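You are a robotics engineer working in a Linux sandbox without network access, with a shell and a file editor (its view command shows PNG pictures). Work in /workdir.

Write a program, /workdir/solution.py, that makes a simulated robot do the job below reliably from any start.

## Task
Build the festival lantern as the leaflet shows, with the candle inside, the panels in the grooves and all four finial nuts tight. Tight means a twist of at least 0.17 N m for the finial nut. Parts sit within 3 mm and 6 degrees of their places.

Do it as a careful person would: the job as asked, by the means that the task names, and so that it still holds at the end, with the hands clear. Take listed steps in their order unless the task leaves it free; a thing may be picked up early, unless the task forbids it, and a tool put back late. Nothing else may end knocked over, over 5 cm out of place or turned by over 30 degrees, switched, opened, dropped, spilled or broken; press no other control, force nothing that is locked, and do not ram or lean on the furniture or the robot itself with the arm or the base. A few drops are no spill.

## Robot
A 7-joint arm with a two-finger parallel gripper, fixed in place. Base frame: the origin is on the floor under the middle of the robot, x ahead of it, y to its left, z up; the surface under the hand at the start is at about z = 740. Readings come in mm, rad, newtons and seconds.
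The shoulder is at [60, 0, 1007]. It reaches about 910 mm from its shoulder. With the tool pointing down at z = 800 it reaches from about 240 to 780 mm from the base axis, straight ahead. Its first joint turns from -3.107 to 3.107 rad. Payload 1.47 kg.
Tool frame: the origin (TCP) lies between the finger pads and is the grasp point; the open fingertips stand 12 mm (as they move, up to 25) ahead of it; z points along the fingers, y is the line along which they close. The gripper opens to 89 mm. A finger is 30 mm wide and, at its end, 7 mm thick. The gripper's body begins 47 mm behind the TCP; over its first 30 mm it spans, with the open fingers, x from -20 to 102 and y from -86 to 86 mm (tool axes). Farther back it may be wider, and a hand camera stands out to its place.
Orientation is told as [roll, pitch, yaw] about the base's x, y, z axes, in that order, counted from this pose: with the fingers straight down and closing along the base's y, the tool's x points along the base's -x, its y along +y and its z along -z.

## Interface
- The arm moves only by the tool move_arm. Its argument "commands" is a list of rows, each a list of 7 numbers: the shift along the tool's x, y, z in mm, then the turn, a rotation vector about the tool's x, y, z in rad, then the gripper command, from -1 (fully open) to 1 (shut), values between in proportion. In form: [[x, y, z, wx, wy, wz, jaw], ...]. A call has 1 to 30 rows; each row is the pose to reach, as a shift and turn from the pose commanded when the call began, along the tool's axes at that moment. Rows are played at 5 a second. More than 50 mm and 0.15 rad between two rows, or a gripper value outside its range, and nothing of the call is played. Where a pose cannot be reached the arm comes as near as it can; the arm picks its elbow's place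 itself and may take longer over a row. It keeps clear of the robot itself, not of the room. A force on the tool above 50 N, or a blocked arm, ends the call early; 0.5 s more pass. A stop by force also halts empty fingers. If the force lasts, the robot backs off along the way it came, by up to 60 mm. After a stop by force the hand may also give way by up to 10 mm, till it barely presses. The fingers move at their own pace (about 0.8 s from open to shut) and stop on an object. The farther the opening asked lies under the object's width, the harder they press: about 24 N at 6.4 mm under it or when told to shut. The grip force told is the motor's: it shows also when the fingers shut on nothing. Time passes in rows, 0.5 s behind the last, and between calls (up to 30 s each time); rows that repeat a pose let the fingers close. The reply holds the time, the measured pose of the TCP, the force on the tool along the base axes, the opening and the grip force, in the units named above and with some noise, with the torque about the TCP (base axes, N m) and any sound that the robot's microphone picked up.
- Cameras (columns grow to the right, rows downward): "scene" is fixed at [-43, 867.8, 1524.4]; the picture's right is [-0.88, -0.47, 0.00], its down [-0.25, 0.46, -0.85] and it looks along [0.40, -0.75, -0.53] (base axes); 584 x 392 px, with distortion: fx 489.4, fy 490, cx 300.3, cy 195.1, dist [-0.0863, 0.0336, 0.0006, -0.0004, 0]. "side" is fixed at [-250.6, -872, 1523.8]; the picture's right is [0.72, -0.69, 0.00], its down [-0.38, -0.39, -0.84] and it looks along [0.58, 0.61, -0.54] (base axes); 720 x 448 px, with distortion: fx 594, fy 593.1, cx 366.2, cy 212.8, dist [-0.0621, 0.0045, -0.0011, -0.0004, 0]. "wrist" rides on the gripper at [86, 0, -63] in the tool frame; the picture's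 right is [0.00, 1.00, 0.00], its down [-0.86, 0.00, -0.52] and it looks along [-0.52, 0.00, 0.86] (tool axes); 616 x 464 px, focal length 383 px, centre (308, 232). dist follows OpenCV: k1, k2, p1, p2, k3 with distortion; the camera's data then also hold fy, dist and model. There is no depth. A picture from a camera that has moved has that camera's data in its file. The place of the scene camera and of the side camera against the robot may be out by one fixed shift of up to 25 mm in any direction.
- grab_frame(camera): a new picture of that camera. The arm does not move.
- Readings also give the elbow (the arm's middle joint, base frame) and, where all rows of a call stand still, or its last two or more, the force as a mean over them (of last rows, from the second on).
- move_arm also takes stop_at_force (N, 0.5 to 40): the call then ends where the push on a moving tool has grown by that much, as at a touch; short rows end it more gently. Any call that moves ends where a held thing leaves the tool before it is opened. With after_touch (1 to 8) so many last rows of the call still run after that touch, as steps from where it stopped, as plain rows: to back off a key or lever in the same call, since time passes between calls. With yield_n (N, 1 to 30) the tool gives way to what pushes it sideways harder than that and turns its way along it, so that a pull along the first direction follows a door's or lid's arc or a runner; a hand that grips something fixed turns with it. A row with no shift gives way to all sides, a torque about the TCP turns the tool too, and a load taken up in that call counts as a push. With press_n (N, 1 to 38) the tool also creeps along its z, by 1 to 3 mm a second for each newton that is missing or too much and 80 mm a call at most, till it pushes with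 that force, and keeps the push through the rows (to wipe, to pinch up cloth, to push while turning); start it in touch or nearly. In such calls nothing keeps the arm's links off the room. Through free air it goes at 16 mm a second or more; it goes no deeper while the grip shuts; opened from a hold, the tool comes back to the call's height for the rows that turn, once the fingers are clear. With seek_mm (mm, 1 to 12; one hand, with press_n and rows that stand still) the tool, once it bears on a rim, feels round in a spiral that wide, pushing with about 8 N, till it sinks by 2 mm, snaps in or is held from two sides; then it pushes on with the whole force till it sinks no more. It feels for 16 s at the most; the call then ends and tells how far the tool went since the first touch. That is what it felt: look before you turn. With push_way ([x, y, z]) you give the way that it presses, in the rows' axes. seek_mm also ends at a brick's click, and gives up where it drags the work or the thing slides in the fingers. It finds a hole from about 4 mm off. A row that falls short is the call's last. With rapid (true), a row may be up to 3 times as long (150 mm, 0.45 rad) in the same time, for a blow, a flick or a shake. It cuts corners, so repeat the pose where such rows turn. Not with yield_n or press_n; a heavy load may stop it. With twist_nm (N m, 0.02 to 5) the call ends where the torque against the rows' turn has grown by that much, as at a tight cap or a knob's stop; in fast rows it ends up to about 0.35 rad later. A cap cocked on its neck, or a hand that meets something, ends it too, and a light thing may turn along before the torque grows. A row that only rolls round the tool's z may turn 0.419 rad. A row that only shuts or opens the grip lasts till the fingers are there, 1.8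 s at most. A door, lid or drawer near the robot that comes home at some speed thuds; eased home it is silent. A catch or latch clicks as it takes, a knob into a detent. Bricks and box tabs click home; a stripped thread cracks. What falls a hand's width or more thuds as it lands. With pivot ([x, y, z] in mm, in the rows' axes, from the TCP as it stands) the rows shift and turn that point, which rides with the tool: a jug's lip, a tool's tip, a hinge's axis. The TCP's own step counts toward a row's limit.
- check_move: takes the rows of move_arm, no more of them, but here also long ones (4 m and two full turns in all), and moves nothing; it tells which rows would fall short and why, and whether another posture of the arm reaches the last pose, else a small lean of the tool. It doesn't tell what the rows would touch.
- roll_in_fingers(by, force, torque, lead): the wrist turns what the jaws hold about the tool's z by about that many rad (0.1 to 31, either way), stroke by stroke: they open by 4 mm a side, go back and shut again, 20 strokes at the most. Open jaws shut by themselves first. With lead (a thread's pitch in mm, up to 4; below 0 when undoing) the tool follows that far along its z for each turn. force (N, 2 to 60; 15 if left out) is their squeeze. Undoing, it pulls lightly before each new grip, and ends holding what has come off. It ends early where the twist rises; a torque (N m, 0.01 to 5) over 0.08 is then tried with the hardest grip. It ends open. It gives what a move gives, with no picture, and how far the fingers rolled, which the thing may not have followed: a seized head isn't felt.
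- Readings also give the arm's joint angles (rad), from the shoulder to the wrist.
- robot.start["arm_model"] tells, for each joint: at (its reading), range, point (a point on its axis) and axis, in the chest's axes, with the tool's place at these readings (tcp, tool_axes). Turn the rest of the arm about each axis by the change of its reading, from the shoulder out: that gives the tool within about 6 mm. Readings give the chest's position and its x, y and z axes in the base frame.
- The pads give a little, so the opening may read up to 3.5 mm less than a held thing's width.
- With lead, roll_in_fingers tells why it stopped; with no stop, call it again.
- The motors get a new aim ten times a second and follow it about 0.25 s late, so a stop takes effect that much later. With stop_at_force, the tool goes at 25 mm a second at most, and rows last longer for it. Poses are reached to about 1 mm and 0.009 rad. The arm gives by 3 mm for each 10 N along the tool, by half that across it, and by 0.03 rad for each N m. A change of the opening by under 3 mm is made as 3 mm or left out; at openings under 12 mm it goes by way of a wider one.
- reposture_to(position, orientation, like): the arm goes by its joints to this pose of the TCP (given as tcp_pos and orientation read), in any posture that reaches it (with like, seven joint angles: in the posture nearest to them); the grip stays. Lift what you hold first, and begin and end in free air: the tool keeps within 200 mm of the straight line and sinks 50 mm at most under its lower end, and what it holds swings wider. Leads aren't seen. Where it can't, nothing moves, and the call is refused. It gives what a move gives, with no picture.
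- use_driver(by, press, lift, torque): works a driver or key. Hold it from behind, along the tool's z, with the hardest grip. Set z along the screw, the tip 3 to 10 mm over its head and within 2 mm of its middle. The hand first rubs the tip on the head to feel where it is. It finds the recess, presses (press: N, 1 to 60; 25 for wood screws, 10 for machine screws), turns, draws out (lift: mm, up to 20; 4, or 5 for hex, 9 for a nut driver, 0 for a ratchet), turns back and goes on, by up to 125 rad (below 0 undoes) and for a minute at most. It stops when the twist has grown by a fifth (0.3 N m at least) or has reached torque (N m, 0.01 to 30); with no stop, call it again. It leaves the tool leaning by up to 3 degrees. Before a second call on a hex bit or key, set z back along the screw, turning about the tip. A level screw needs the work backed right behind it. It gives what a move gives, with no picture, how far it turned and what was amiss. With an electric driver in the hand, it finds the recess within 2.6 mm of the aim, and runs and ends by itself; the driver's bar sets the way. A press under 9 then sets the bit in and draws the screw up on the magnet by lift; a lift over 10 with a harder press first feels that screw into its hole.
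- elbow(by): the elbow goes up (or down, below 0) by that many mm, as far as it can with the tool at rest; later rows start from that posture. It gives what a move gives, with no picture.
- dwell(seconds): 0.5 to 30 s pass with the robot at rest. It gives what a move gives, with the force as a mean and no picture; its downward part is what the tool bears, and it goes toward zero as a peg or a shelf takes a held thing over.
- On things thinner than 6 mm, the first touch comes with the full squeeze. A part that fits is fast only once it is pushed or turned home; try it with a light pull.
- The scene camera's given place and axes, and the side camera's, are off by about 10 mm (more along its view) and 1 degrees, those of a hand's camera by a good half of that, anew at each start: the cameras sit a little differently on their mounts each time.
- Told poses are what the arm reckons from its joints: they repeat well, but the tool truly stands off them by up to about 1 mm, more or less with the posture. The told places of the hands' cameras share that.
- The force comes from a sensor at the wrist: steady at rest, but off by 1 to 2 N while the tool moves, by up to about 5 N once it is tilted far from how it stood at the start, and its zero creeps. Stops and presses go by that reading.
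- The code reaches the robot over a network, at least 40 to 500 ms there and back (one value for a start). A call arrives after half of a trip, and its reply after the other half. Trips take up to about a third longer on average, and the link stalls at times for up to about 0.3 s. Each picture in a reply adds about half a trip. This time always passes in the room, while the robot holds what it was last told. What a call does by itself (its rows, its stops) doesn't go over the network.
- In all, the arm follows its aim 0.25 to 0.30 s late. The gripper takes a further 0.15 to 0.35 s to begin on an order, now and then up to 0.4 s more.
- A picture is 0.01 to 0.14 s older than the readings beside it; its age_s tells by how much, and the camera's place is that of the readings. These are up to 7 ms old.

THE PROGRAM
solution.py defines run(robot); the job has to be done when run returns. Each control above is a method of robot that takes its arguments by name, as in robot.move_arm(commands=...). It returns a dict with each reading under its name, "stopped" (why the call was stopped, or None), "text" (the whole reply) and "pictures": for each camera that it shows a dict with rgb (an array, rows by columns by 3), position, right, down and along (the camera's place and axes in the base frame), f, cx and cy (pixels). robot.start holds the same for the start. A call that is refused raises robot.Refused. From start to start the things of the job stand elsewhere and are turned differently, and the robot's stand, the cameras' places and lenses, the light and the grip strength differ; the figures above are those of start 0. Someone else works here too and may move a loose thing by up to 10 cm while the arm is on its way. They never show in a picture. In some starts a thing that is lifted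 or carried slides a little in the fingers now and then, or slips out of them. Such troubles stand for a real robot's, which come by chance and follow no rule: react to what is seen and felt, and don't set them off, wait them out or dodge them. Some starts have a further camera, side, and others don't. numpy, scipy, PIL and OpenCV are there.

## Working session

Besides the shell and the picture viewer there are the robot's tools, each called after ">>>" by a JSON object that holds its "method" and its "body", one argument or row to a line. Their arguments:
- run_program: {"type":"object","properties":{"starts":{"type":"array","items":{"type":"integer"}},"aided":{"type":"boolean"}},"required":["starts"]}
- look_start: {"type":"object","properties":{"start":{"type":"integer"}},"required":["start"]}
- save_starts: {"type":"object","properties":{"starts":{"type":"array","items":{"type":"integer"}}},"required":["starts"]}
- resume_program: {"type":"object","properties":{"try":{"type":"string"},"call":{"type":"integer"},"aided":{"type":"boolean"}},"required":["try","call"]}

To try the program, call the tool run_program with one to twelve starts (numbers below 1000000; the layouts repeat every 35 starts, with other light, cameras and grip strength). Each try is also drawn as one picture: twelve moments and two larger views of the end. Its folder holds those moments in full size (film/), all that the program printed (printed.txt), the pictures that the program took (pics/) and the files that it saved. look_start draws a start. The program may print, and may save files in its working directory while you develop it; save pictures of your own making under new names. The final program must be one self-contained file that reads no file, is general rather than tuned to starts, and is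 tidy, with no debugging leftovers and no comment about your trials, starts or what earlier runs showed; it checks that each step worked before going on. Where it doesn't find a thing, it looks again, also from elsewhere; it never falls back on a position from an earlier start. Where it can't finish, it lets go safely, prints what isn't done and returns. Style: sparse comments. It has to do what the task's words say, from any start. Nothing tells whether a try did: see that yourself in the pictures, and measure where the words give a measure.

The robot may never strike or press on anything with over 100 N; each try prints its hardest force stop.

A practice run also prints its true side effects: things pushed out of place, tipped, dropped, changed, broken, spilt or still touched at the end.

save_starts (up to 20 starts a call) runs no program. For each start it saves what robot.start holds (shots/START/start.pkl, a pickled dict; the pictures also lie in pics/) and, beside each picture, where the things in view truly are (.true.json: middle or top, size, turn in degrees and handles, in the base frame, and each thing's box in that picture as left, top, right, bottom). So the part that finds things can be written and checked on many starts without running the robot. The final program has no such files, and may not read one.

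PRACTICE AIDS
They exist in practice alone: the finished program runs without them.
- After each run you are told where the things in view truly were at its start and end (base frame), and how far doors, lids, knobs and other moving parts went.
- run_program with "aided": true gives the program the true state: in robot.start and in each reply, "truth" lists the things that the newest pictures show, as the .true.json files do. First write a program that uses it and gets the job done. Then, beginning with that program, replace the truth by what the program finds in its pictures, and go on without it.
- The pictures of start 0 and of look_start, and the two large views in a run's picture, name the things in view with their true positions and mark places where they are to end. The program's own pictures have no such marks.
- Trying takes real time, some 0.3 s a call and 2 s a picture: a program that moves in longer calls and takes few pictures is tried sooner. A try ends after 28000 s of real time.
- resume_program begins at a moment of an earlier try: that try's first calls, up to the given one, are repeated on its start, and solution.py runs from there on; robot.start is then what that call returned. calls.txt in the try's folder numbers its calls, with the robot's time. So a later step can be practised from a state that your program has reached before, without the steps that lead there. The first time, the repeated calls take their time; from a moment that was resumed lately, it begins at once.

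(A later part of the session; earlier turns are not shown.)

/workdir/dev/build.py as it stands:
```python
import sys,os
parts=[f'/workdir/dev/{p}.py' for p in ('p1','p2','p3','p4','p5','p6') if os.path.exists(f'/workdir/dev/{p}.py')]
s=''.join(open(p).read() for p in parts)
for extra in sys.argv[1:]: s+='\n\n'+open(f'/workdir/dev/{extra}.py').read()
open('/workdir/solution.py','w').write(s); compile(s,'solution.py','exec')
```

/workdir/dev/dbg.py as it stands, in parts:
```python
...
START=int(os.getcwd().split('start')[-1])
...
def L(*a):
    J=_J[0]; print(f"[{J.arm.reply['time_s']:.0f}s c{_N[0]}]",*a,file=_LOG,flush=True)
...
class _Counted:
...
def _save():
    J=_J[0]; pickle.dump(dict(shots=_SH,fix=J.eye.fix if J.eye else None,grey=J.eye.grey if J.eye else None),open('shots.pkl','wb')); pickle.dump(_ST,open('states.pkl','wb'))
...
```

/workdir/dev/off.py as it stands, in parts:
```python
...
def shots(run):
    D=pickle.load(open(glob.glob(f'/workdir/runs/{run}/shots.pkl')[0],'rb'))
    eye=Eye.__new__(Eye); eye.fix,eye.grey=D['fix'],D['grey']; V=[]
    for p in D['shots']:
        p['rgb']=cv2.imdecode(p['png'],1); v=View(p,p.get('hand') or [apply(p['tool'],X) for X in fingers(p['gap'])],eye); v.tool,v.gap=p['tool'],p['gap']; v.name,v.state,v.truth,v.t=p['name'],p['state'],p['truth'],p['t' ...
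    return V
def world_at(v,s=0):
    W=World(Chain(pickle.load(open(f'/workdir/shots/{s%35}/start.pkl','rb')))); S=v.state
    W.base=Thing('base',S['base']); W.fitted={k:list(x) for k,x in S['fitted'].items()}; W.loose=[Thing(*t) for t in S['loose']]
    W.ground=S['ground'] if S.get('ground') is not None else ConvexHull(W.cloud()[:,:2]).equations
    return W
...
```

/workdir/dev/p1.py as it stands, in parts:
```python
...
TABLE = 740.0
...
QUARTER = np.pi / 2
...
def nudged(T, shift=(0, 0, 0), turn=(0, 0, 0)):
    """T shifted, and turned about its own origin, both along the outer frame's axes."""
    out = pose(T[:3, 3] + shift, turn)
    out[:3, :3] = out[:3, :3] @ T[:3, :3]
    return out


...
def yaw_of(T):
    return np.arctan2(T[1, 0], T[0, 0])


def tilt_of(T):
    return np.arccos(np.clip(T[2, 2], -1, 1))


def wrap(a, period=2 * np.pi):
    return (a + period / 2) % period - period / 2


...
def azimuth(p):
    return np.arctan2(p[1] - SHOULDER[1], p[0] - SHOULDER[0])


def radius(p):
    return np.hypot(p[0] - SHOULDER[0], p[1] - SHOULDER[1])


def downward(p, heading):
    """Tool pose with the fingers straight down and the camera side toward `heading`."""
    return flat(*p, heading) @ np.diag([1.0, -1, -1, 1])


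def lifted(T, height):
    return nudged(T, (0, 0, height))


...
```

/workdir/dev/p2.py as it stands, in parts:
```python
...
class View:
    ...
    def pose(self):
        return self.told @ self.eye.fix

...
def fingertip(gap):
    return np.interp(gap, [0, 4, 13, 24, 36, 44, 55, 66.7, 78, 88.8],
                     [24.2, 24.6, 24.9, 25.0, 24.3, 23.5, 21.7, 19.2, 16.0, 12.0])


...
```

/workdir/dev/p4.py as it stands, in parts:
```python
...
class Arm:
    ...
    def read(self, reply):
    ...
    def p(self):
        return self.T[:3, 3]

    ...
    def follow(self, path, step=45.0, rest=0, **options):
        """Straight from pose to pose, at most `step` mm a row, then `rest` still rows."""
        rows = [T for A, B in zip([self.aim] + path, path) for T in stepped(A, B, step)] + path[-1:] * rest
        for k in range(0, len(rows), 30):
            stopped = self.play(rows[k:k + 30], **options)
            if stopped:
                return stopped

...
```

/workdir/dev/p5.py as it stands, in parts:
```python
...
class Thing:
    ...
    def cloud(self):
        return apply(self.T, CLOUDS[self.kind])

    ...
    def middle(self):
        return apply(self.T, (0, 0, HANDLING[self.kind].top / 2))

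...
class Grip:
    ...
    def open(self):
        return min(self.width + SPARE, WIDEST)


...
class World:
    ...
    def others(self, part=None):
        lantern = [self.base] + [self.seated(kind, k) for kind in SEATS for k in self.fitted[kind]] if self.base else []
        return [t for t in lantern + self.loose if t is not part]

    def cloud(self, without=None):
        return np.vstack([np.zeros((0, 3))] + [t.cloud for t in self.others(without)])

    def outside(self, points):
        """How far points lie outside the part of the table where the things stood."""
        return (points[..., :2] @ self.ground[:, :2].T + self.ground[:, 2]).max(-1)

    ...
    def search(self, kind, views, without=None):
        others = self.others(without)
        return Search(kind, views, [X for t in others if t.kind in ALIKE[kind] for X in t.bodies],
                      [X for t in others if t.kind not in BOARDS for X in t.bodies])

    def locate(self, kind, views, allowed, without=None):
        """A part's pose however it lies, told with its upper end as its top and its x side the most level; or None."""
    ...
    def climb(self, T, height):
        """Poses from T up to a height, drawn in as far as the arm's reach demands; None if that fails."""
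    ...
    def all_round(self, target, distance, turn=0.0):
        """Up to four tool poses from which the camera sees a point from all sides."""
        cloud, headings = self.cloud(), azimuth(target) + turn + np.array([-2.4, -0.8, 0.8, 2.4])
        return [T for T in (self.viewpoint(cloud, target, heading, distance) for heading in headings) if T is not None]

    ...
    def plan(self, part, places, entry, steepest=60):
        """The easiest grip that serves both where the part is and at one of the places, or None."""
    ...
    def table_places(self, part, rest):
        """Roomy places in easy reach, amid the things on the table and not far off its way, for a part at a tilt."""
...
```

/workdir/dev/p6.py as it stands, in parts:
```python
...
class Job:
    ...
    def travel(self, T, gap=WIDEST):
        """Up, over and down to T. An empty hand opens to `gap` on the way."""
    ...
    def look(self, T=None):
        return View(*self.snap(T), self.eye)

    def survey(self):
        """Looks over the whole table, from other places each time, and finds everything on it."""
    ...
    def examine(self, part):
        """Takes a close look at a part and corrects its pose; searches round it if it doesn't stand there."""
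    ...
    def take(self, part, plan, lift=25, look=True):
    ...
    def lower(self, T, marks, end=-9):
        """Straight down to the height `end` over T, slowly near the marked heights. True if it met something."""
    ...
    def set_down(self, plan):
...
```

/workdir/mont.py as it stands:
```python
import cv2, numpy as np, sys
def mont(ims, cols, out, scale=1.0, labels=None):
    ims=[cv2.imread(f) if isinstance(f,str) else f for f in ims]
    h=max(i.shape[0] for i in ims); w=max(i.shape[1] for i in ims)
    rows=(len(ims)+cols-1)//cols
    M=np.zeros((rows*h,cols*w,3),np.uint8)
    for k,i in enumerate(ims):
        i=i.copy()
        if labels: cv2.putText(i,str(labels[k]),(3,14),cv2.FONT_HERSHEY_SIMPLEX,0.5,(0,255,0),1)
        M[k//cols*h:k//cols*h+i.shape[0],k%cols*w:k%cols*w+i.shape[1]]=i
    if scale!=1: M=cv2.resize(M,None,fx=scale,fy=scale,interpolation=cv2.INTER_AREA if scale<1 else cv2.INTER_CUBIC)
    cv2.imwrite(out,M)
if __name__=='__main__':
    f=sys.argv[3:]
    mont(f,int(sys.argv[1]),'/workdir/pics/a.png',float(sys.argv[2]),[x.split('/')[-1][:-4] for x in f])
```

View /workdir/pics/t1.png

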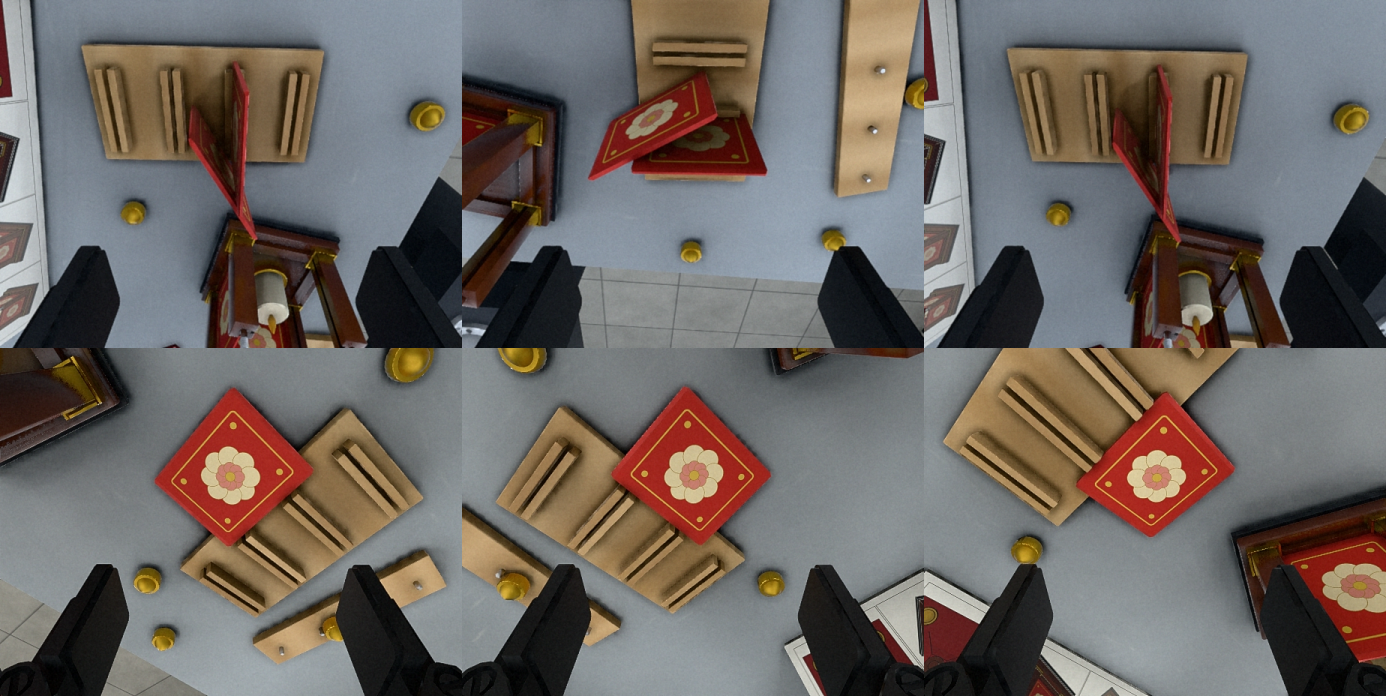

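```bash
cd /workdir
cat > dev/x9.py <<'EOF'
def _drag_test(J):
    W,A=J.world,J.arm
    A.follow(W.climb(A.aim,TABLE+380)); J.survey()
    kind='panel' if START==0 else 'post'
    part=min((t for t in W.loose if t.kind==kind),key=lambda t:radius(t.middle)); J.examine(part)
    P=W.plan(part,[p@pose(w=(0.5,0,0)) for p in W.table_places(part,0)],0) if kind=='panel' else W.plan(part,W.table_places(part,QUARTER),0)
    J.take(part,P); part=J.set_down(P)
    def where():
        views=[J.look(T) for T in W.all_round(part.middle,170)]
        part.T=W.locate(kind,views,lambda X:np.linalg.norm(X-part.middle,axis=1)<120,part); return part.middle
    for press,turn in ((4,0),(8,QUARTER),(8,np.pi)):
        m=where(); a=yaw_of(part.T)+turn
        T=downward([m[0],m[1],part.cloud[:,2].max()+fingertip(0)],a if abs(wrap(a-azimuth(m)))<QUARTER else a+np.pi)
        J.travel(lifted(T,25),0); J.lower(T,(0,),-12)
        r=A.follow([nudged(A.aim,(25*np.cos(a),25*np.sin(a),0))],step=3,press_n=press); L('DRAG',press,25*np.cos(a),25*np.sin(a),r,A.p,A.force); A.aim=A.T
        A.follow([lifted(A.aim,25)])
    where()
def run(robot):
    robot=_Counted(robot); J=Job(robot)
    try: _drag_test(J)
    except Exception: print(traceback.format_exc()[-600:]); L(traceback.format_exc())
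    _save()
EOF
python3 dev/build.py dbg x9
```

```text
(no output)
```

>>> {"method": "run_program", "body": {
  "starts": [0,6],
  "aided": true
}}

```text
start 0: the program ran to its end; ended at 193 s after 89 calls; force stops 0; side effects: lantern base is still touched; picture: runs/024_start0/film.png
truly, at the start (base frame, mm): lantern base middle [532.0, -158.0, 810.0], turned -65.0 degrees; electric candle middle [382.0, -17.0, 774.0], turned -77.0 degrees; lantern roof middle [608.0, 44.0, 767.0], turned 6.0 degrees; grooved post middle [402.0, 249.0, 802.0], turned -53.0 degrees; grooved post middle [444.0, 193.0, 802.0], turned 37.0 degrees; grooved post middle [346.0, 207.0, 802.0], turned 127.0 degrees; grooved post middle [388.0, 151.0, 802.0], turned -143.0 degrees; lantern panel middle [416.0, -360.0, 799.0], turned -92.0 degrees; lantern panel middle [466.0, -362.0, 799.0], turned -92.0 degrees; lantern panel middle [516.0, -363.0, 799.0], turned -92.0 degrees; lantern panel middle [566.0, -365.0, 799.0], turned -92.0 degrees; finial nut middle [381.0, -240.0, 752.0], turned -67.0 degrees; finial nut middle [302.0, -323.0, 752.0], turned 16.0 degrees; finial nut middle [323.0, -380.0, 752.0], turned 130.0 degrees; finial nut middle [334.0, -259.0, 752.0], turned 106.0 degrees; panel holder middle [492.0, -363.0, 753.0], turned -92.0 degrees
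truly, at the end (base frame, mm): lantern base middle [532.0, -158.0, 810.0], turned -65.0 degrees; electric candle middle [382.0, -17.0, 774.0], turned -77.0 degrees; lantern roof middle [608.0, 44.0, 767.0], turned 6.0 degrees; grooved post middle [402.0, 249.0, 802.0], turned -53.0 degrees; grooved post middle [444.0, 193.0, 802.0], turned 37.0 degrees; grooved post middle [346.0, 207.0, 802.0], turned 127.0 degrees; grooved post middle [388.0, 151.0, 802.0], turned -143.0 degrees; lantern panel middle [461.0, -42.0, 741.0], turned 56.0 degrees; lantern panel middle [465.0, -362.0, 799.0], turned -92.0 degrees; lantern panel middle [514.0, -363.0, 799.0], turned -92.0 degrees; lantern panel middle [564.0, -365.0, 799.0], turned -92.0 degrees; finial nut middle [381.0, -240.0, 752.0], turned -67.0 degrees; finial nut middle [302.0, -323.0, 752.0], turned 16.0 degrees; finial nut middle [323.0, -380.0, 752.0], turned 130.0 degrees; finial nut middle [334.0, -259.0, 752.0], turned 106.0 degrees; post holder middle [395.0, 200.0, 755.0], turned -53.0 degrees
olution.py", line 1724, in g
    try: r=f(self,*a,**k)
           ~^^^^^^^^^^^^^
  File "solution.py", line 1355, in travel
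    self.expect_free(arm.follow(down, step=12, rest=1, stop_at_force=8) if down else arm.follow([T]))
    ~~~~~~~~~~~~~~~~^^^^^^^^^^^^^^^^^^^^^^^^^^^^^^^^^^^^^^^^^^^^^^^^^^^^^^^^^^^^^^^^^^^^^^^^^^^^^^^^^
  File "solution.py", line 1343, in expect_free
    raise Setback(f"a move was {stopped}")
<run_path>.Setback: a move was stopped in row 11: the force on the tool changed by as much as was asked; the commanded pose now lies on the row's line, as far along as the tool got

start 6: the program ran to its end; ended at 73 s after 40 calls; force stops 0; side effects: none; picture: runs/024_start6/film.png
truly, at the start (base frame, mm): lantern base middle [381.0, 290.0, 810.0], turned 59.0 degrees; electric candle middle [299.0, 378.0, 774.0], turned -40.0 degrees; lantern roof middle [334.0, 569.0, 767.0], turned -113.0 degrees; grooved post middle [129.0, 572.0, 802.0], turned -59.0 degrees; grooved post middle [165.0, 512.0, 802.0], turned 31.0 degrees; grooved post middle [69.0, 536.0, 802.0], turned 121.0 degrees; grooved post middle [104.0, 476.0, 802.0], turned -149.0 degrees; lantern panel middle [428.0, 105.0, 799.0], turned -42.0 degrees; lantern panel middle [461.0, 142.0, 799.0], turned -42.0 degrees; lantern panel middle [495.0, 179.0, 799.0], turned -42.0 degrees; lantern panel middle [528.0, 216.0, 799.0], turned -42.0 degrees; finial nut middle [581.0, 60.0, 754.0], turned -96.0 degrees; finial nut middle [612.0, 387.0, 752.0], turned 49.0 degrees; finial nut middle [555.0, 424.0, 752.0], turned 137.0 degrees; finial nut middle [636.0, -1.0, 752.0], turned 89.0 degrees; post holder middle [117.0, 524.0, 755.0], turned -59.0 degrees
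truly, at the end (base frame, mm): lantern base middle [381.0, 290.0, 810.0], turned 59.0 degrees; electric candle middle [299.0, 378.0, 774.0], turned -40.0 degrees; lantern roof middle [334.0, 569.0, 767.0], turned -113.0 degrees; grooved post middle [129.0, 572.0, 802.0], turned -59.0 degrees; grooved post middle [165.0, 512.0, 802.0], turned 31.0 degrees; grooved post middle [69.0, 536.0, 802.0], turned 121.0 degrees; grooved post middle [104.0, 476.0, 802.0], turned -149.0 degrees; lantern panel middle [428.0, 105.0, 799.0], turned -42.0 degrees; lantern panel middle [461.0, 142.0, 799.0], turned -42.0 degrees; lantern panel middle [495.0, 179.0, 799.0], turned -42.0 degrees; lantern panel middle [528.0, 216.0, 799.0], turned -42.0 degrees; finial nut middle [581.0, 60.0, 754.0], turned -96.0 degrees; finial nut middle [612.0, 387.0, 752.0], turned 49.0 degrees; finial nut middle [555.0, 424.0, 752.0], turned 137.0 degrees; finial nut middle [636.0, -1.0, 752.0], turned 89.0 degrees; post holder middle [117.0, 524.0, 755.0], turned -59.0 degrees
Traceback (most recent call last):
  File "solution.py", line 1846, in run
    try: _drag_test(J)
         ~~~~~~~~~~^^^
  File "solution.py", line 1833, in _drag_test
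    J.take(part,P); part=J.set_down(P)
    ~~~~~~^^^^^^^^
  File "solution.py", line 1724, in g
    try: r=f(self,*a,**k)
           ~^^^^^^^^^^^^^
  File "solution.py", line 1450, in take
    arm, world, grip, h = self.arm, self.world, plan.grip, HANDLING[part.kind]
                                                ^^^^^^^^^
AttributeError: 'NoneType' object has no attribute 'grip'
```

```bash
cd /workdir; grep -hE "DRAG|locate|set down|SETBACK" runs/024_start*/log.txt | cut -c1-170
```

```text
[114s c52] set down (479.2,-25.2,740.0 y-123.4 t29)
[137s c66]   locate 18 panel (511.0,-47.2,741.5 y-123.5 t90) [471.8 -21.3 741.5] TRUE [473.0, -22.0, 741.0] y57.0 t90
[154s c71] DRAG 4 -13.78465836582621 -20.85625071141641 None [458.9 -41.7 766.9] [1.  0.5 3.9]
[180s c86]   locate 22 panel (422.2,-15.9,741.5 y56.1 t90) [461.2 -42.2 741.5] TRUE [461.0, -42.0, 741.0] y56.0 t90
[193s c89] !! SETBACK in travel a move was stopped in row 11: the force on the tool changed by as much as was asked; the commanded pose now li (461.7,-42.3,801.2 y-33.9 t
```

```bash
cd /workdir
cat > dev/t_search.py <<'EOF'
exec(open('/workdir/dev/off.py').read())
import re,time
NAME={'post':'grooved post','panel':'lantern panel','candle':'electric candle','roof':'lantern roof'}
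def cases(run,most=5):
    V=shots(run); s=int(run.split('start')[1]); seen={}
    for line in open(f'/workdir/runs/{run}/log.txt'):
        m=re.search(r'locate (\d+) (\w+)',line)
        if not m: continue
        n,kind=int(m[1]),m[2]; k=n-1
        while k>0 and V[k-1].name==V[n-1].name and n-k<11: k-=1
        views=V[k:n]; W=world_at(V[n-1],s)
        known=[t for t in W.others() if t.kind==kind and not t.astray and (t.upright or kind=='x')]
        tr=[q for v in views for q in v.truth if q['name']==NAME[kind] and all(np.linalg.norm(t.middle[:2]-q['centre'][:2])>7 for t in known if t.T[2,3]>745)]
        if not tr: continue
        q=tr[-1]; key=(views[0].name,tuple(np.round(np.array(q['centre'])/8)))
        seen[key]=seen.get(key,0)+1
        if seen[key]>2: continue
        W.loose=[t for t in W.loose if not(t.kind==kind and (t.astray or t.T[2,3]<745))]
        yield n,kind,views,W,q
if __name__=='__main__':
  for run in sys.argv[1:]:
    for n,kind,views,W,q in cases(run):
        c=np.array(q['centre']); t=time.time()
        T=W.locate(kind,views,(lambda X:W.outside(X)<150) if views[0].name=='survey' else (lambda X:np.linalg.norm(X-c-[8,8,0],axis=1)<100))
        e=None if T is None else Thing(kind,T).middle-c
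        print(run[:3],run[9:],n,views[0].name[:3],len(views),kind,'true',q['centre'],q['yaw'],q['tilt'],'err',None if e is None else e.round(1),'' if T is None else f"y{np.degrees(yaw_of(T)):.0f} t{np.degrees(tilt_of(T)):.0f} x{np.degrees(np.arcsin(T[2,0])):.0f}",f'{time.time()-t:.0f}s',flush=True)
EOF
python3 dev/t_search.py 020_start0 022_start4 023_start3 > /tmp/a.txt 2>&1 & python3 dev/t_search.py 023_start12 020_start6 > /tmp/b.txt 2>&1; wait; cat /tmp/a.txt /tmp/b.txt
```

```text
020 0 25 sur 11 panel true [403.0, -189.0, 749.0] -28.0 81 err [ 1.5 -0.9 -7.5] y152 t90 x-0 1s
020 0 29 exa 4 panel true [403.0, -189.0, 749.0] -28.0 81 err [ 0.2 -1.4 -7.5] y-28 t90 x0 0s
022 4 33 sur 11 post true [248.0, 539.0, 750.0] -86.0 90 err [-0.1  0.3 -0.2] y-90 t90 x-0 1s
022 4 37 exa 4 post true [248.0, 539.0, 750.0] -86.0 90 err [ 0.2  0.9 -0.2] y-90 t90 x0 0s
022 4 52 sur 11 post true [210.0, 411.0, 750.0] 117.0 90 err [-0.9  1.7 -0.2] y116 t90 x0 1s
022 4 60 exa 4 post true [210.0, 411.0, 750.0] 117.0 90 err [ 0.1  0.5 -0.2] y117 t90 x0 0s
022 4 71 sur 11 post true [210.0, 411.0, 750.0] 117.0 90 err [-0.2  0.4 -0.2] y117 t90 x0 1s
022 4 75 exa 4 post true [210.0, 411.0, 750.0] 117.0 90 err [ 0.1  0.8 -0.2] y-63 t90 x0 0s
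022 4 99 exa 4 post true [270.0, 540.0, 750.0] -21.0 90 err None  1s
022 4 104 exa 4 post true [198.0, 355.0, 750.0] -167.0 90 err None  0s
023 3 43 sur 11 post true [302.0, -82.0, 790.0] 175.0 0 err [-0.3 -0.4  0. ] y86 t0 x0 1s
023 3 65 sur 11 post true [459.0, -17.0, 790.0] -90.0 0 err None  1s
023 3 80 sur 11 post true [459.0, -17.0, 790.0] -90.0 0 err [ 0.2 -0.5  0. ] y-179 t0 x0 1s
023 3 98 sur 11 panel true [490.0, -261.0, 793.0] 34.0 90 err [-10.7 -27.3  11.8] y72 t87 x-87 1s
023 3 112 sur 11 panel true [490.0, -261.0, 793.0] 34.0 90 err [-0.7 -0.   2.3] y25 t89 x-84 1s
023 3 146 exa 4 panel true [490.0, -261.0, 793.0] 34.0 90 err [-0.  -1.2  1.3] y27 t89 x-84 0s
023 3 161 exa 4 panel true [490.0, -261.0, 793.0] 34.0 90 err [-0.2 -1.3  1.2] y-150 t90 x84 0s
023 12 47 sur 11 post true [126.0, 435.0, 802.0] 154.0 0 err [-0.2 -0.4  0.1] y64 t0 x-0 1s
023 12 60 sur 11 post true [126.0, 435.0, 802.0] 154.0 0 err None  1s
023 12 66 exa 6 post true [126.0, 435.0, 802.0] 154.0 0 err [-2.  -1.2  0. ] y155 t3 x2 1s
023 12 87 exa 4 post true [126.0, 435.0, 802.0] 154.0 0 err [ -2.2  -2.1 -12. ] y44 t0 x0 0s
023 12 124 sur 11 post true [258.0, 452.0, 750.0] -166.0 90 err [-0.4  0.   3.3] y17 t87 x-1 1s
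023 12 128 exa 4 post true [258.0, 452.0, 750.0] -166.0 90 err [-1.2  0.5 -0.2] y-165 t90 x0 0s
023 12 151 sur 11 panel true [513.0, 272.0, 748.0] -36.0 90 err [-0.6  0.8 -6.5] y-36 t90 x-0 1s
023 12 155 exa 4 panel true [513.0, 272.0, 748.0] -36.0 90 err [-0.8  1.3 -6.5] y144 t90 x0 0s
023 12 166 sur 11 panel true [513.0, 272.0, 748.0] -36.0 90 err [-1.   0.2 -6.5] y-36 t90 x0 1s
023 12 188 exa 4 panel true [513.0, 273.0, 748.0] -36.0 90 err [-1.1 -0.4  0. ] y144 t89 x-10 0s
023 12 215 sur 11 panel true [522.0, 267.0, 749.0] -39.0 90 err [0.4 1.1 0.7] y-39 t90 x11 1s
023 12 223 exa 4 panel true [522.0, 267.0, 749.0] -39.0 90 err [ 0.2  1.3 -0.1] y141 t89 x-12 0s
023 12 234 sur 11 panel true [522.0, 267.0, 749.0] -39.0 90 err [-0.1  0.7  0.8] y141 t89 x-10 1s
023 12 238 exa 4 panel true [522.0, 267.0, 749.0] -39.0 90 err [-1.  -0.4 -0.1] y-39 t89 x11 0s
020 6 25 sur 11 panel true [623.0, 259.0, 741.0] 31.0 90 err [1.1 0.3 0.5] y31 t90 x-0 1s
020 6 29 exa 4 panel true [623.0, 259.0, 741.0] 31.0 90 err [0.5 1.4 0.5] y-150 t90 x0 0s
```

```bash
cd /workdir && ls dev && wc -l dev/p*.py
```

```text
__pycache__
all.pkl
build.py
c1.py
c6.npy
cal.pkl
dbg.py
few.py
lib0.py
off.py
old
p1.py
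p2.py
p3.py
p4.py
p5.py
p6.py
state0.pkl
t_meas.py
t_nut.py
t_nut2.py
t_plan.py
t_search.py
t_stock.py
vis0.py
x1.py
x2.py
x3.py
x4.py
x5.py
x6.py
x7.py
x8.py
x9.py
xc.py
  119 dev/p1.py
  237 dev/p2.py
  311 dev/p3.py
  155 dev/p4.py
  488 dev/p5.py
  392 dev/p6.py
 1702 total
```

```bash
cd /workdir && cat dev/p1*.py dev/p2*.py
```

```text
"""Builds the festival lantern: candle, four posts, four panels, roof, four finial nuts.

Lengths are in mm, angles in rad, poses are 4 x 4 matrices. Parts are found with the hand's
camera by fitting their outlines; each is seated by feel and then checked.
"""
import itertools
from dataclasses import dataclass

import cv2
import numpy as np
from scipy.spatial import ConvexHull
from scipy.spatial.transform import Rotation

TABLE = 740.0
SHOULDER = np.array([60.0, 0.0, 1007.0])
UP = np.array([0.0, 0.0, 1.0])
QUARTER = np.pi / 2


# ---------------------------------------------------------------- geometry

def pose(p=(0, 0, 0), w=(0, 0, 0)):
    T = np.eye(4)
    T[:3, :3] = cv2.Rodrigues(np.array(w, float))[0]
    T[:3, 3] = p
    return T


def flat(x, y, z, yaw=0.0):
    return pose((x, y, z), (0, 0, yaw))


def inv(T):
    out = np.eye(4)
    out[:3, :3] = T[:3, :3].T
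    out[:3, 3] = -T[:3, :3].T @ T[:3, 3]
    return out


def apply(T, X):
    return np.asarray(X, float) @ T[:3, :3].T + T[:3, 3]


def nudged(T, shift=(0, 0, 0), turn=(0, 0, 0)):
    """T shifted, and turned about its own origin, both along the outer frame's axes."""
    out = pose(T[:3, 3] + shift, turn)
    out[:3, :3] = out[:3, :3] @ T[:3, :3]
    return out


def rotvec(T):
    return Rotation.from_matrix(T[:3, :3]).as_rotvec()


def yaw_of(T):
    return np.arctan2(T[1, 0], T[0, 0])


def tilt_of(T):
    return np.arccos(np.clip(T[2, 2], -1, 1))


def wrap(a, period=2 * np.pi):
    return (a + period / 2) % period - period / 2


def apart(A, B):
    return np.linalg.norm(A[:2, 3] - B[:2, 3])


def azimuth(p):
    return np.arctan2(p[1] - SHOULDER[1], p[0] - SHOULDER[0])


def radius(p):
    return np.hypot(p[0] - SHOULDER[0], p[1] - SHOULDER[1])


def downward(p, heading):
    """Tool pose with the fingers straight down and the camera side toward `heading`."""
    return flat(*p, heading) @ np.diag([1.0, -1, -1, 1])


def lifted(T, height):
    return nudged(T, (0, 0, height))


def backed(T, distance):
    """The tool pose T drawn back upward, square to the line along which the fingers close."""
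    way = UP - T[2, 1] * T[:3, 1]
    return nudged(T, distance * way / np.linalg.norm(way))


def leaned(T, angle):
    """T turned so that its fingers point farther away from the robot."""
    az = azimuth(T[:3, 3])
    return nudged(T, turn=angle * np.array([np.sin(az), -np.cos(az), 0]))


def box(x0, x1, y0, y1, z0, z1):
    return np.array(list(itertools.product((x0, x1), (y0, y1), (z0, z1))), float)


def lathe(*rings, at=(0, 0), n=24):
    """Corners of a round body; each ring is (radius, height)."""
    a = np.arange(n) * 2 * np.pi / n
    return np.vstack([np.c_[at[0] + r * np.cos(a), at[1] + r * np.sin(a), np.full(n, z)] for r, z in rings])


def surface(bodies, step):
    """Points all over the faces of convex bodies."""
    points = []
    for corners in bodies:
        for a, b, c in corners[ConvexHull(corners).simplices]:
            n = int(max(np.linalg.norm(d) for d in (b - a, c - a, c - b)) / step) + 1
            u, v = np.nonzero(np.add.outer(np.arange(n + 1), np.arange(n + 1)) <= n)
            points.append(a + np.outer(u / n, b - a) + np.outer(v / n, c - a))
    points = np.vstack([*bodies, *points])
    return points[np.unique((points / step).round(), axis=0, return_index=True)[1]]


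# ---------------------------------------------------------------- pictures

class Eye:
    """The hand's camera: the correction of its told pose, and the table's colour as it shows it."""

    def __init__(self, pictures):
        self.fix = np.eye(4)
        greys = sorted((c for c in map(table_colour, pictures) if c is not None), key=lambda c: c[0] / c[2])
        self.grey = np.median(greys[:3], 0)


def table_colour(rgb):
    px = rgb[:320:4, ::4].reshape(-1, 3).astype(float)
    top = px.max(1)
    plain = px[(top - px.min(1) < 0.28 * top) & (top > 80)]
    if len(plain) < 200:
        return None
    cool = plain[:, 2] / plain[:, 0]
    return np.median(plain[cool >= np.median(cool)], 0)


class View:
    """A picture, with the bodies of the fingers and of what they hold."""

    def __init__(self, pic, hand, eye):
        self.eye, self.hand = eye, hand
        self.f, self.centre = pic["f"], np.array([pic["cx"], pic["cy"]]) - 0.5
        axes = np.array([pic["right"], pic["down"], pic["along"]]).T
        self.told = pose(pic["position"], Rotation.from_matrix(axes).as_rotvec())
        here = table_colour(pic["rgb"])
        gain = 1.0 if here is None else np.clip(here.mean() / eye.grey.mean(), 0.75, 1.3)
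        self.rgb = pic["rgb"]
        self.white = (eye.grey * gain).astype(np.float32)
        self.h, self.w = self.rgb.shape[:2]
        self.maps = {}

    @property
    def pose(self):
        return self.told @ self.eye.fix

    def project(self, X, camera=None):
        Y = apply(inv(self.pose if camera is None else camera), X)
        return Y[..., :2] / np.maximum(Y[..., 2:], 1.0) * self.f + self.centre

    def rays(self, uv):
        d = (np.asarray(uv, float) - self.centre) / self.f
        return np.concatenate([d, np.ones_like(d[..., :1])], -1) @ self.pose[:3, :3].T

    def on_level(self, uv, z):
        d, o = self.rays(uv), self.pose[:3, 3]
        return o + d * (z - o[2]) / np.minimum(d[..., 2:], -1e-3)

    def map(self, name):
        """How much each pixel looks like a material: about 1 on it, 0 on the table."""
        if name not in self.maps:
            r, g, b = cv2.split(cv2.GaussianBlur(self.rgb.astype(np.float32), (0, 0), 0.6) / self.white)
            light = (r + g + b) / 3
            if name == "brass":
                m = 1.6 * (g - b) / (g + b + 0.2)
            elif name == "trim":
                m = 1.3 * (g - b)
            elif name == "red":
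                m = 2.2 * (r - g) / (r + g + 0.2)
            elif name == "scarlet":
                m = np.clip((r - g - 0.3) / 0.2, 0, 1)
            elif name == "brown":
                m = np.clip((0.8 - g) / 0.3, 0, 1) * np.clip(12 * (r - b) / (r + b + 0.1), 0, 1) * (1 - self.map("scarlet"))
            elif name == "lantern":
                m = self.map("brown") + self.map("scarlet")
            elif name == "ivory":
                m = np.clip(np.minimum.reduce([self.map("brass") / 0.05, (0.32 - self.map("brass")) / 0.08, (g - 0.5) / 0.2]), 0, 1)
            elif name == "cream":
                m = np.minimum(10 * (g - b) / (g + b + 0.2), 1) + np.clip(light - 1.1, 0, 0.5)
            elif name == "wood":
                m = np.clip(np.minimum(self.map("brass") / 0.25, (0.7 - self.map("brass")) / 0.2), 0, 1)
                m *= np.clip((0.7 - self.map("red")) / 0.25, 0, 1)
            elif name == "board":
                m = np.where((g < 0.6) & (self.map("red") > 0.3), np.float32(np.nan), self.map("wood"))
            elif name == "nut":
                m = np.clip((self.map("brass") - 0.45) / 0.3, 0, 1) * np.clip((g - 0.2) / 0.2, 0, 1)
            elif name == "wax":
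                m = np.clip((light - 1.05) / 0.2, 0, 1) * np.clip(self.map("brass") / 0.08, 0, 1)
            elif name == "paper":
                m = np.clip((light - 1.02) / 0.12, 0, 1) * np.clip((0.3 - self.map("brass")) / 0.1, 0, 1)
            elif name == "print":
                m = np.maximum(self.map("paper"), 2 * self.map("red"))
            elif name == "gold":
                m = (r + g) / 2
            elif name == "shade":
                m = np.log(self.map("gold") + 0.15)
            elif name == "dark":
                m = 1.4 * (1 - g)
            elif name == "hole":
                m = 2 * (1 - r)
            else:
                m = light
            self.maps[name] = m
        return self.maps[name]

    def sample(self, image, uv, border=np.nan):
        uv = uv.astype(np.float32)
        return cv2.remap(image, uv[..., 0], uv[..., 1], cv2.INTER_LINEAR,
                         borderMode=cv2.BORDER_CONSTANT, borderValue=(border,) * 3)

    def levels(self, material, X, hidden=()):
        """A material's level, from 0 to 1, at rows of points; nan where they are out of sight."""
        return self.sample(np.where(self.covered(hidden) > 0, np.float32(np.nan), np.clip(self.map(material), 0, 1)), self.project(X))

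    def paint(self, polygons, grow=0):
        mask = np.zeros((self.h, self.w), np.uint8)
        for uv in polygons:
            hull = cv2.convexHull(np.clip(uv * 16, -2e5, 2e5).round().astype(np.int32))
            cv2.fillConvexPoly(mask, hull, 1, shift=4)
        return cv2.dilate(mask, np.ones((2 * grow + 1,) * 2, np.uint8)) if grow else mask

    def covered(self, bodies):
        """Pixels that the hand or the given bodies cover."""
        eye = self.pose
        ahead = [X for X in bodies if ((X - eye[:3, 3]) @ eye[:3, 2]).min() > 10]
        return self.paint(map(self.project, self.hand), 4) | self.paint(map(self.project, ahead), 2)


def fingertip(gap):
    return np.interp(gap, [0, 4, 13, 24, 36, 44, 55, 66.7, 78, 88.8],
                     [24.2, 24.6, 24.9, 25.0, 24.3, 23.5, 21.7, 19.2, 16.0, 12.0])


def fingers(gap):
    y, z = gap / 2, fingertip(gap)
    one = np.vstack([box(-15, 15, y, y + 7, z, z), box(-17, 17, y, y + 24, z - 60, z - 60)])
    return [one, one * [1, -1, 1]]


def edge_points(view, shape, T, hidden, reach, spacing=3.0):
    """Outline points of a shape (own frame), their normals, and where the picture has that edge."""
    uvs = [view.project(apply(T, corners)) for corners, _ in shape]
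    covered = view.covered(hidden)
    steps = np.arange(-reach - 1.5, reach + 1.51, 0.5)
    out = []
    for material in sorted({m for _, m in shape if m}):
        X, N = [], []
        for (corners, m), uv in zip(shape, uvs):
            if m != material or np.abs(uv).max() > 5000:
                continue
            ring = cv2.convexHull(uv.astype(np.float32), returnPoints=False)[:, 0]
            ring = np.r_[ring, ring[0]]
            d = np.diff(uv[ring], axis=0)
            along = np.r_[0, np.cumsum(np.linalg.norm(d, axis=1) + 1e-9)]
            n = max(3, int(along[-1] / spacing))
            s = (np.arange(n) + 0.5) * along[-1] / n
            k = np.searchsorted(along, s) - 1
            length = (along[k + 1] - along[k])[:, None]
            t = (s - along[k])[:, None] / length
            X.append(corners[ring[k]] * (1 - t) + corners[ring[k + 1]] * t)
            N.append(d[k, ::-1] * [1, -1] / length)
        if not X:
            continue
        X, N = np.vstack(X), np.vstack(N)
        uv = view.project(apply(T, X))
        solid = view.paint([u for (_, m), u in zip(shape, uvs) if m == material])
        other = view.paint([u for (_, m), u in zip(shape, uvs) if not m], 1)
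        free = view.sample(solid, (uv + 2 * N)[None], 1)[0] == 0
        free &= view.sample(covered | other, uv[None], 1)[0] == 0
        if not free.any():
            continue
        X, N, uv = X[free], N[free], uv[free]
        line = uv[:, None] + steps[:, None] * N[:, None]
        side = N[:, None, ::-1] * [1, -1]
        profile = sum(view.sample(view.map(material), line + k * side) for k in (-1, 0, 1)) / 3
        seen = np.isfinite(profile).all(1)
        X, N, uv, profile = X[seen], N[seen], uv[seen], profile[seen]
        drop, at = profile[:, :-4] - profile[:, 4:], steps[2:-2]
        k = 1 + np.argmax((drop * (1 - 0.4 * (at / reach) ** 2))[:, 1:-1], 1)
        a, b, c = (drop[np.arange(len(k)), k + j] for j in (-1, 0, 1))
        offset = at[k] + 0.25 * np.clip((c - a) / np.maximum(2 * b - a - c, 1e-6), -2, 2)
        weight = np.clip((b - 0.06) / 0.14, 0, 1) * (b >= np.maximum(a, c) - 0.01)
        out.append((X, N, uv + offset[:, None] * N, weight))
    if not out:
        return np.zeros((0, 3)), np.zeros((0, 2)), np.zeros((0, 2)), np.zeros(0)
    return tuple(np.concatenate(part) for part in zip(*out))


def misfit(view, T, edges, camera=None):
    X, N, found, _ = edges
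    return ((found - view.project(apply(T, X), camera)) * N).sum(1)


ON_TABLE = (30, 30, 0, 0, 0, 0.3)
ROUND = (30, 30, 0, 0, 0, 0)
ANYHOW = (3, 3, 3, 0.05, 0.05, 0.05)


def fit(views, shape, T, leeway=ON_TABLE, hidden=(), reaches=(8, 4, 2.5)):
    """Moves a shape onto the pictures' edges. Gives its pose, the share of outline that fits, and its count."""
    leeway = np.array(leeway, float)
    free = leeway > 0
    x = np.zeros(free.sum() + 1)

    def placed(x):
        d = np.zeros(6)
        d[free] = x[:-1] * leeway[free]
        return nudged(T, d[:3], d[3:])

    for reach in reaches:
        edges = [edge_points(v, shape, placed(x), hidden, reach) for v in views]
        weight = np.concatenate([e[3] for e in edges])
        if weight.sum() < 8:
            return T, 0.0, 0

        def errors(x):
            P = placed(x)
            return np.concatenate([misfit(v, P, e) for v, e in zip(views, edges)]) - x[-1]

        x = robust_solve(errors, x, weight, np.r_[np.ones(len(x) - 1), 4.0], reach / 4)
    good = (np.abs(errors(x)) < 1.2) & (weight > 0.3)
    return placed(x), good.mean(), int(good.sum())


def best_fit(views, shape, T, leeway, hidden):
    """The fit with the most outline behind it, from T and from places a little round it."""
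    starts = [T] + [nudged(T, d) for d in lathe((4.5, 0), n=6)]
    return max((fit(views, shape, S, leeway, hidden) for S in starts), key=lambda f: f[2])


def robust_solve(errors, x, weight, prior, scale):
    """Least squares that discounts errors beyond `scale`, with a pull of each unknown toward zero."""
    for _ in range(2):
        e = errors(x)
        J = np.stack([(errors(x + step) - e) / 1e-4 for step in np.eye(len(x)) * 1e-4], 1)
        dx = np.zeros(len(x))
        for widen in (4, 2, 1, 1, 1, 1):
            w = weight / (1 + ((e + J @ dx) / (scale * widen)) ** 2)
            dx = -np.linalg.solve(J.T @ (J * w[:, None]) + np.diag(prior ** 2), J.T @ (w * e) + prior ** 2 * x)
        x = x + dx
    return x
```

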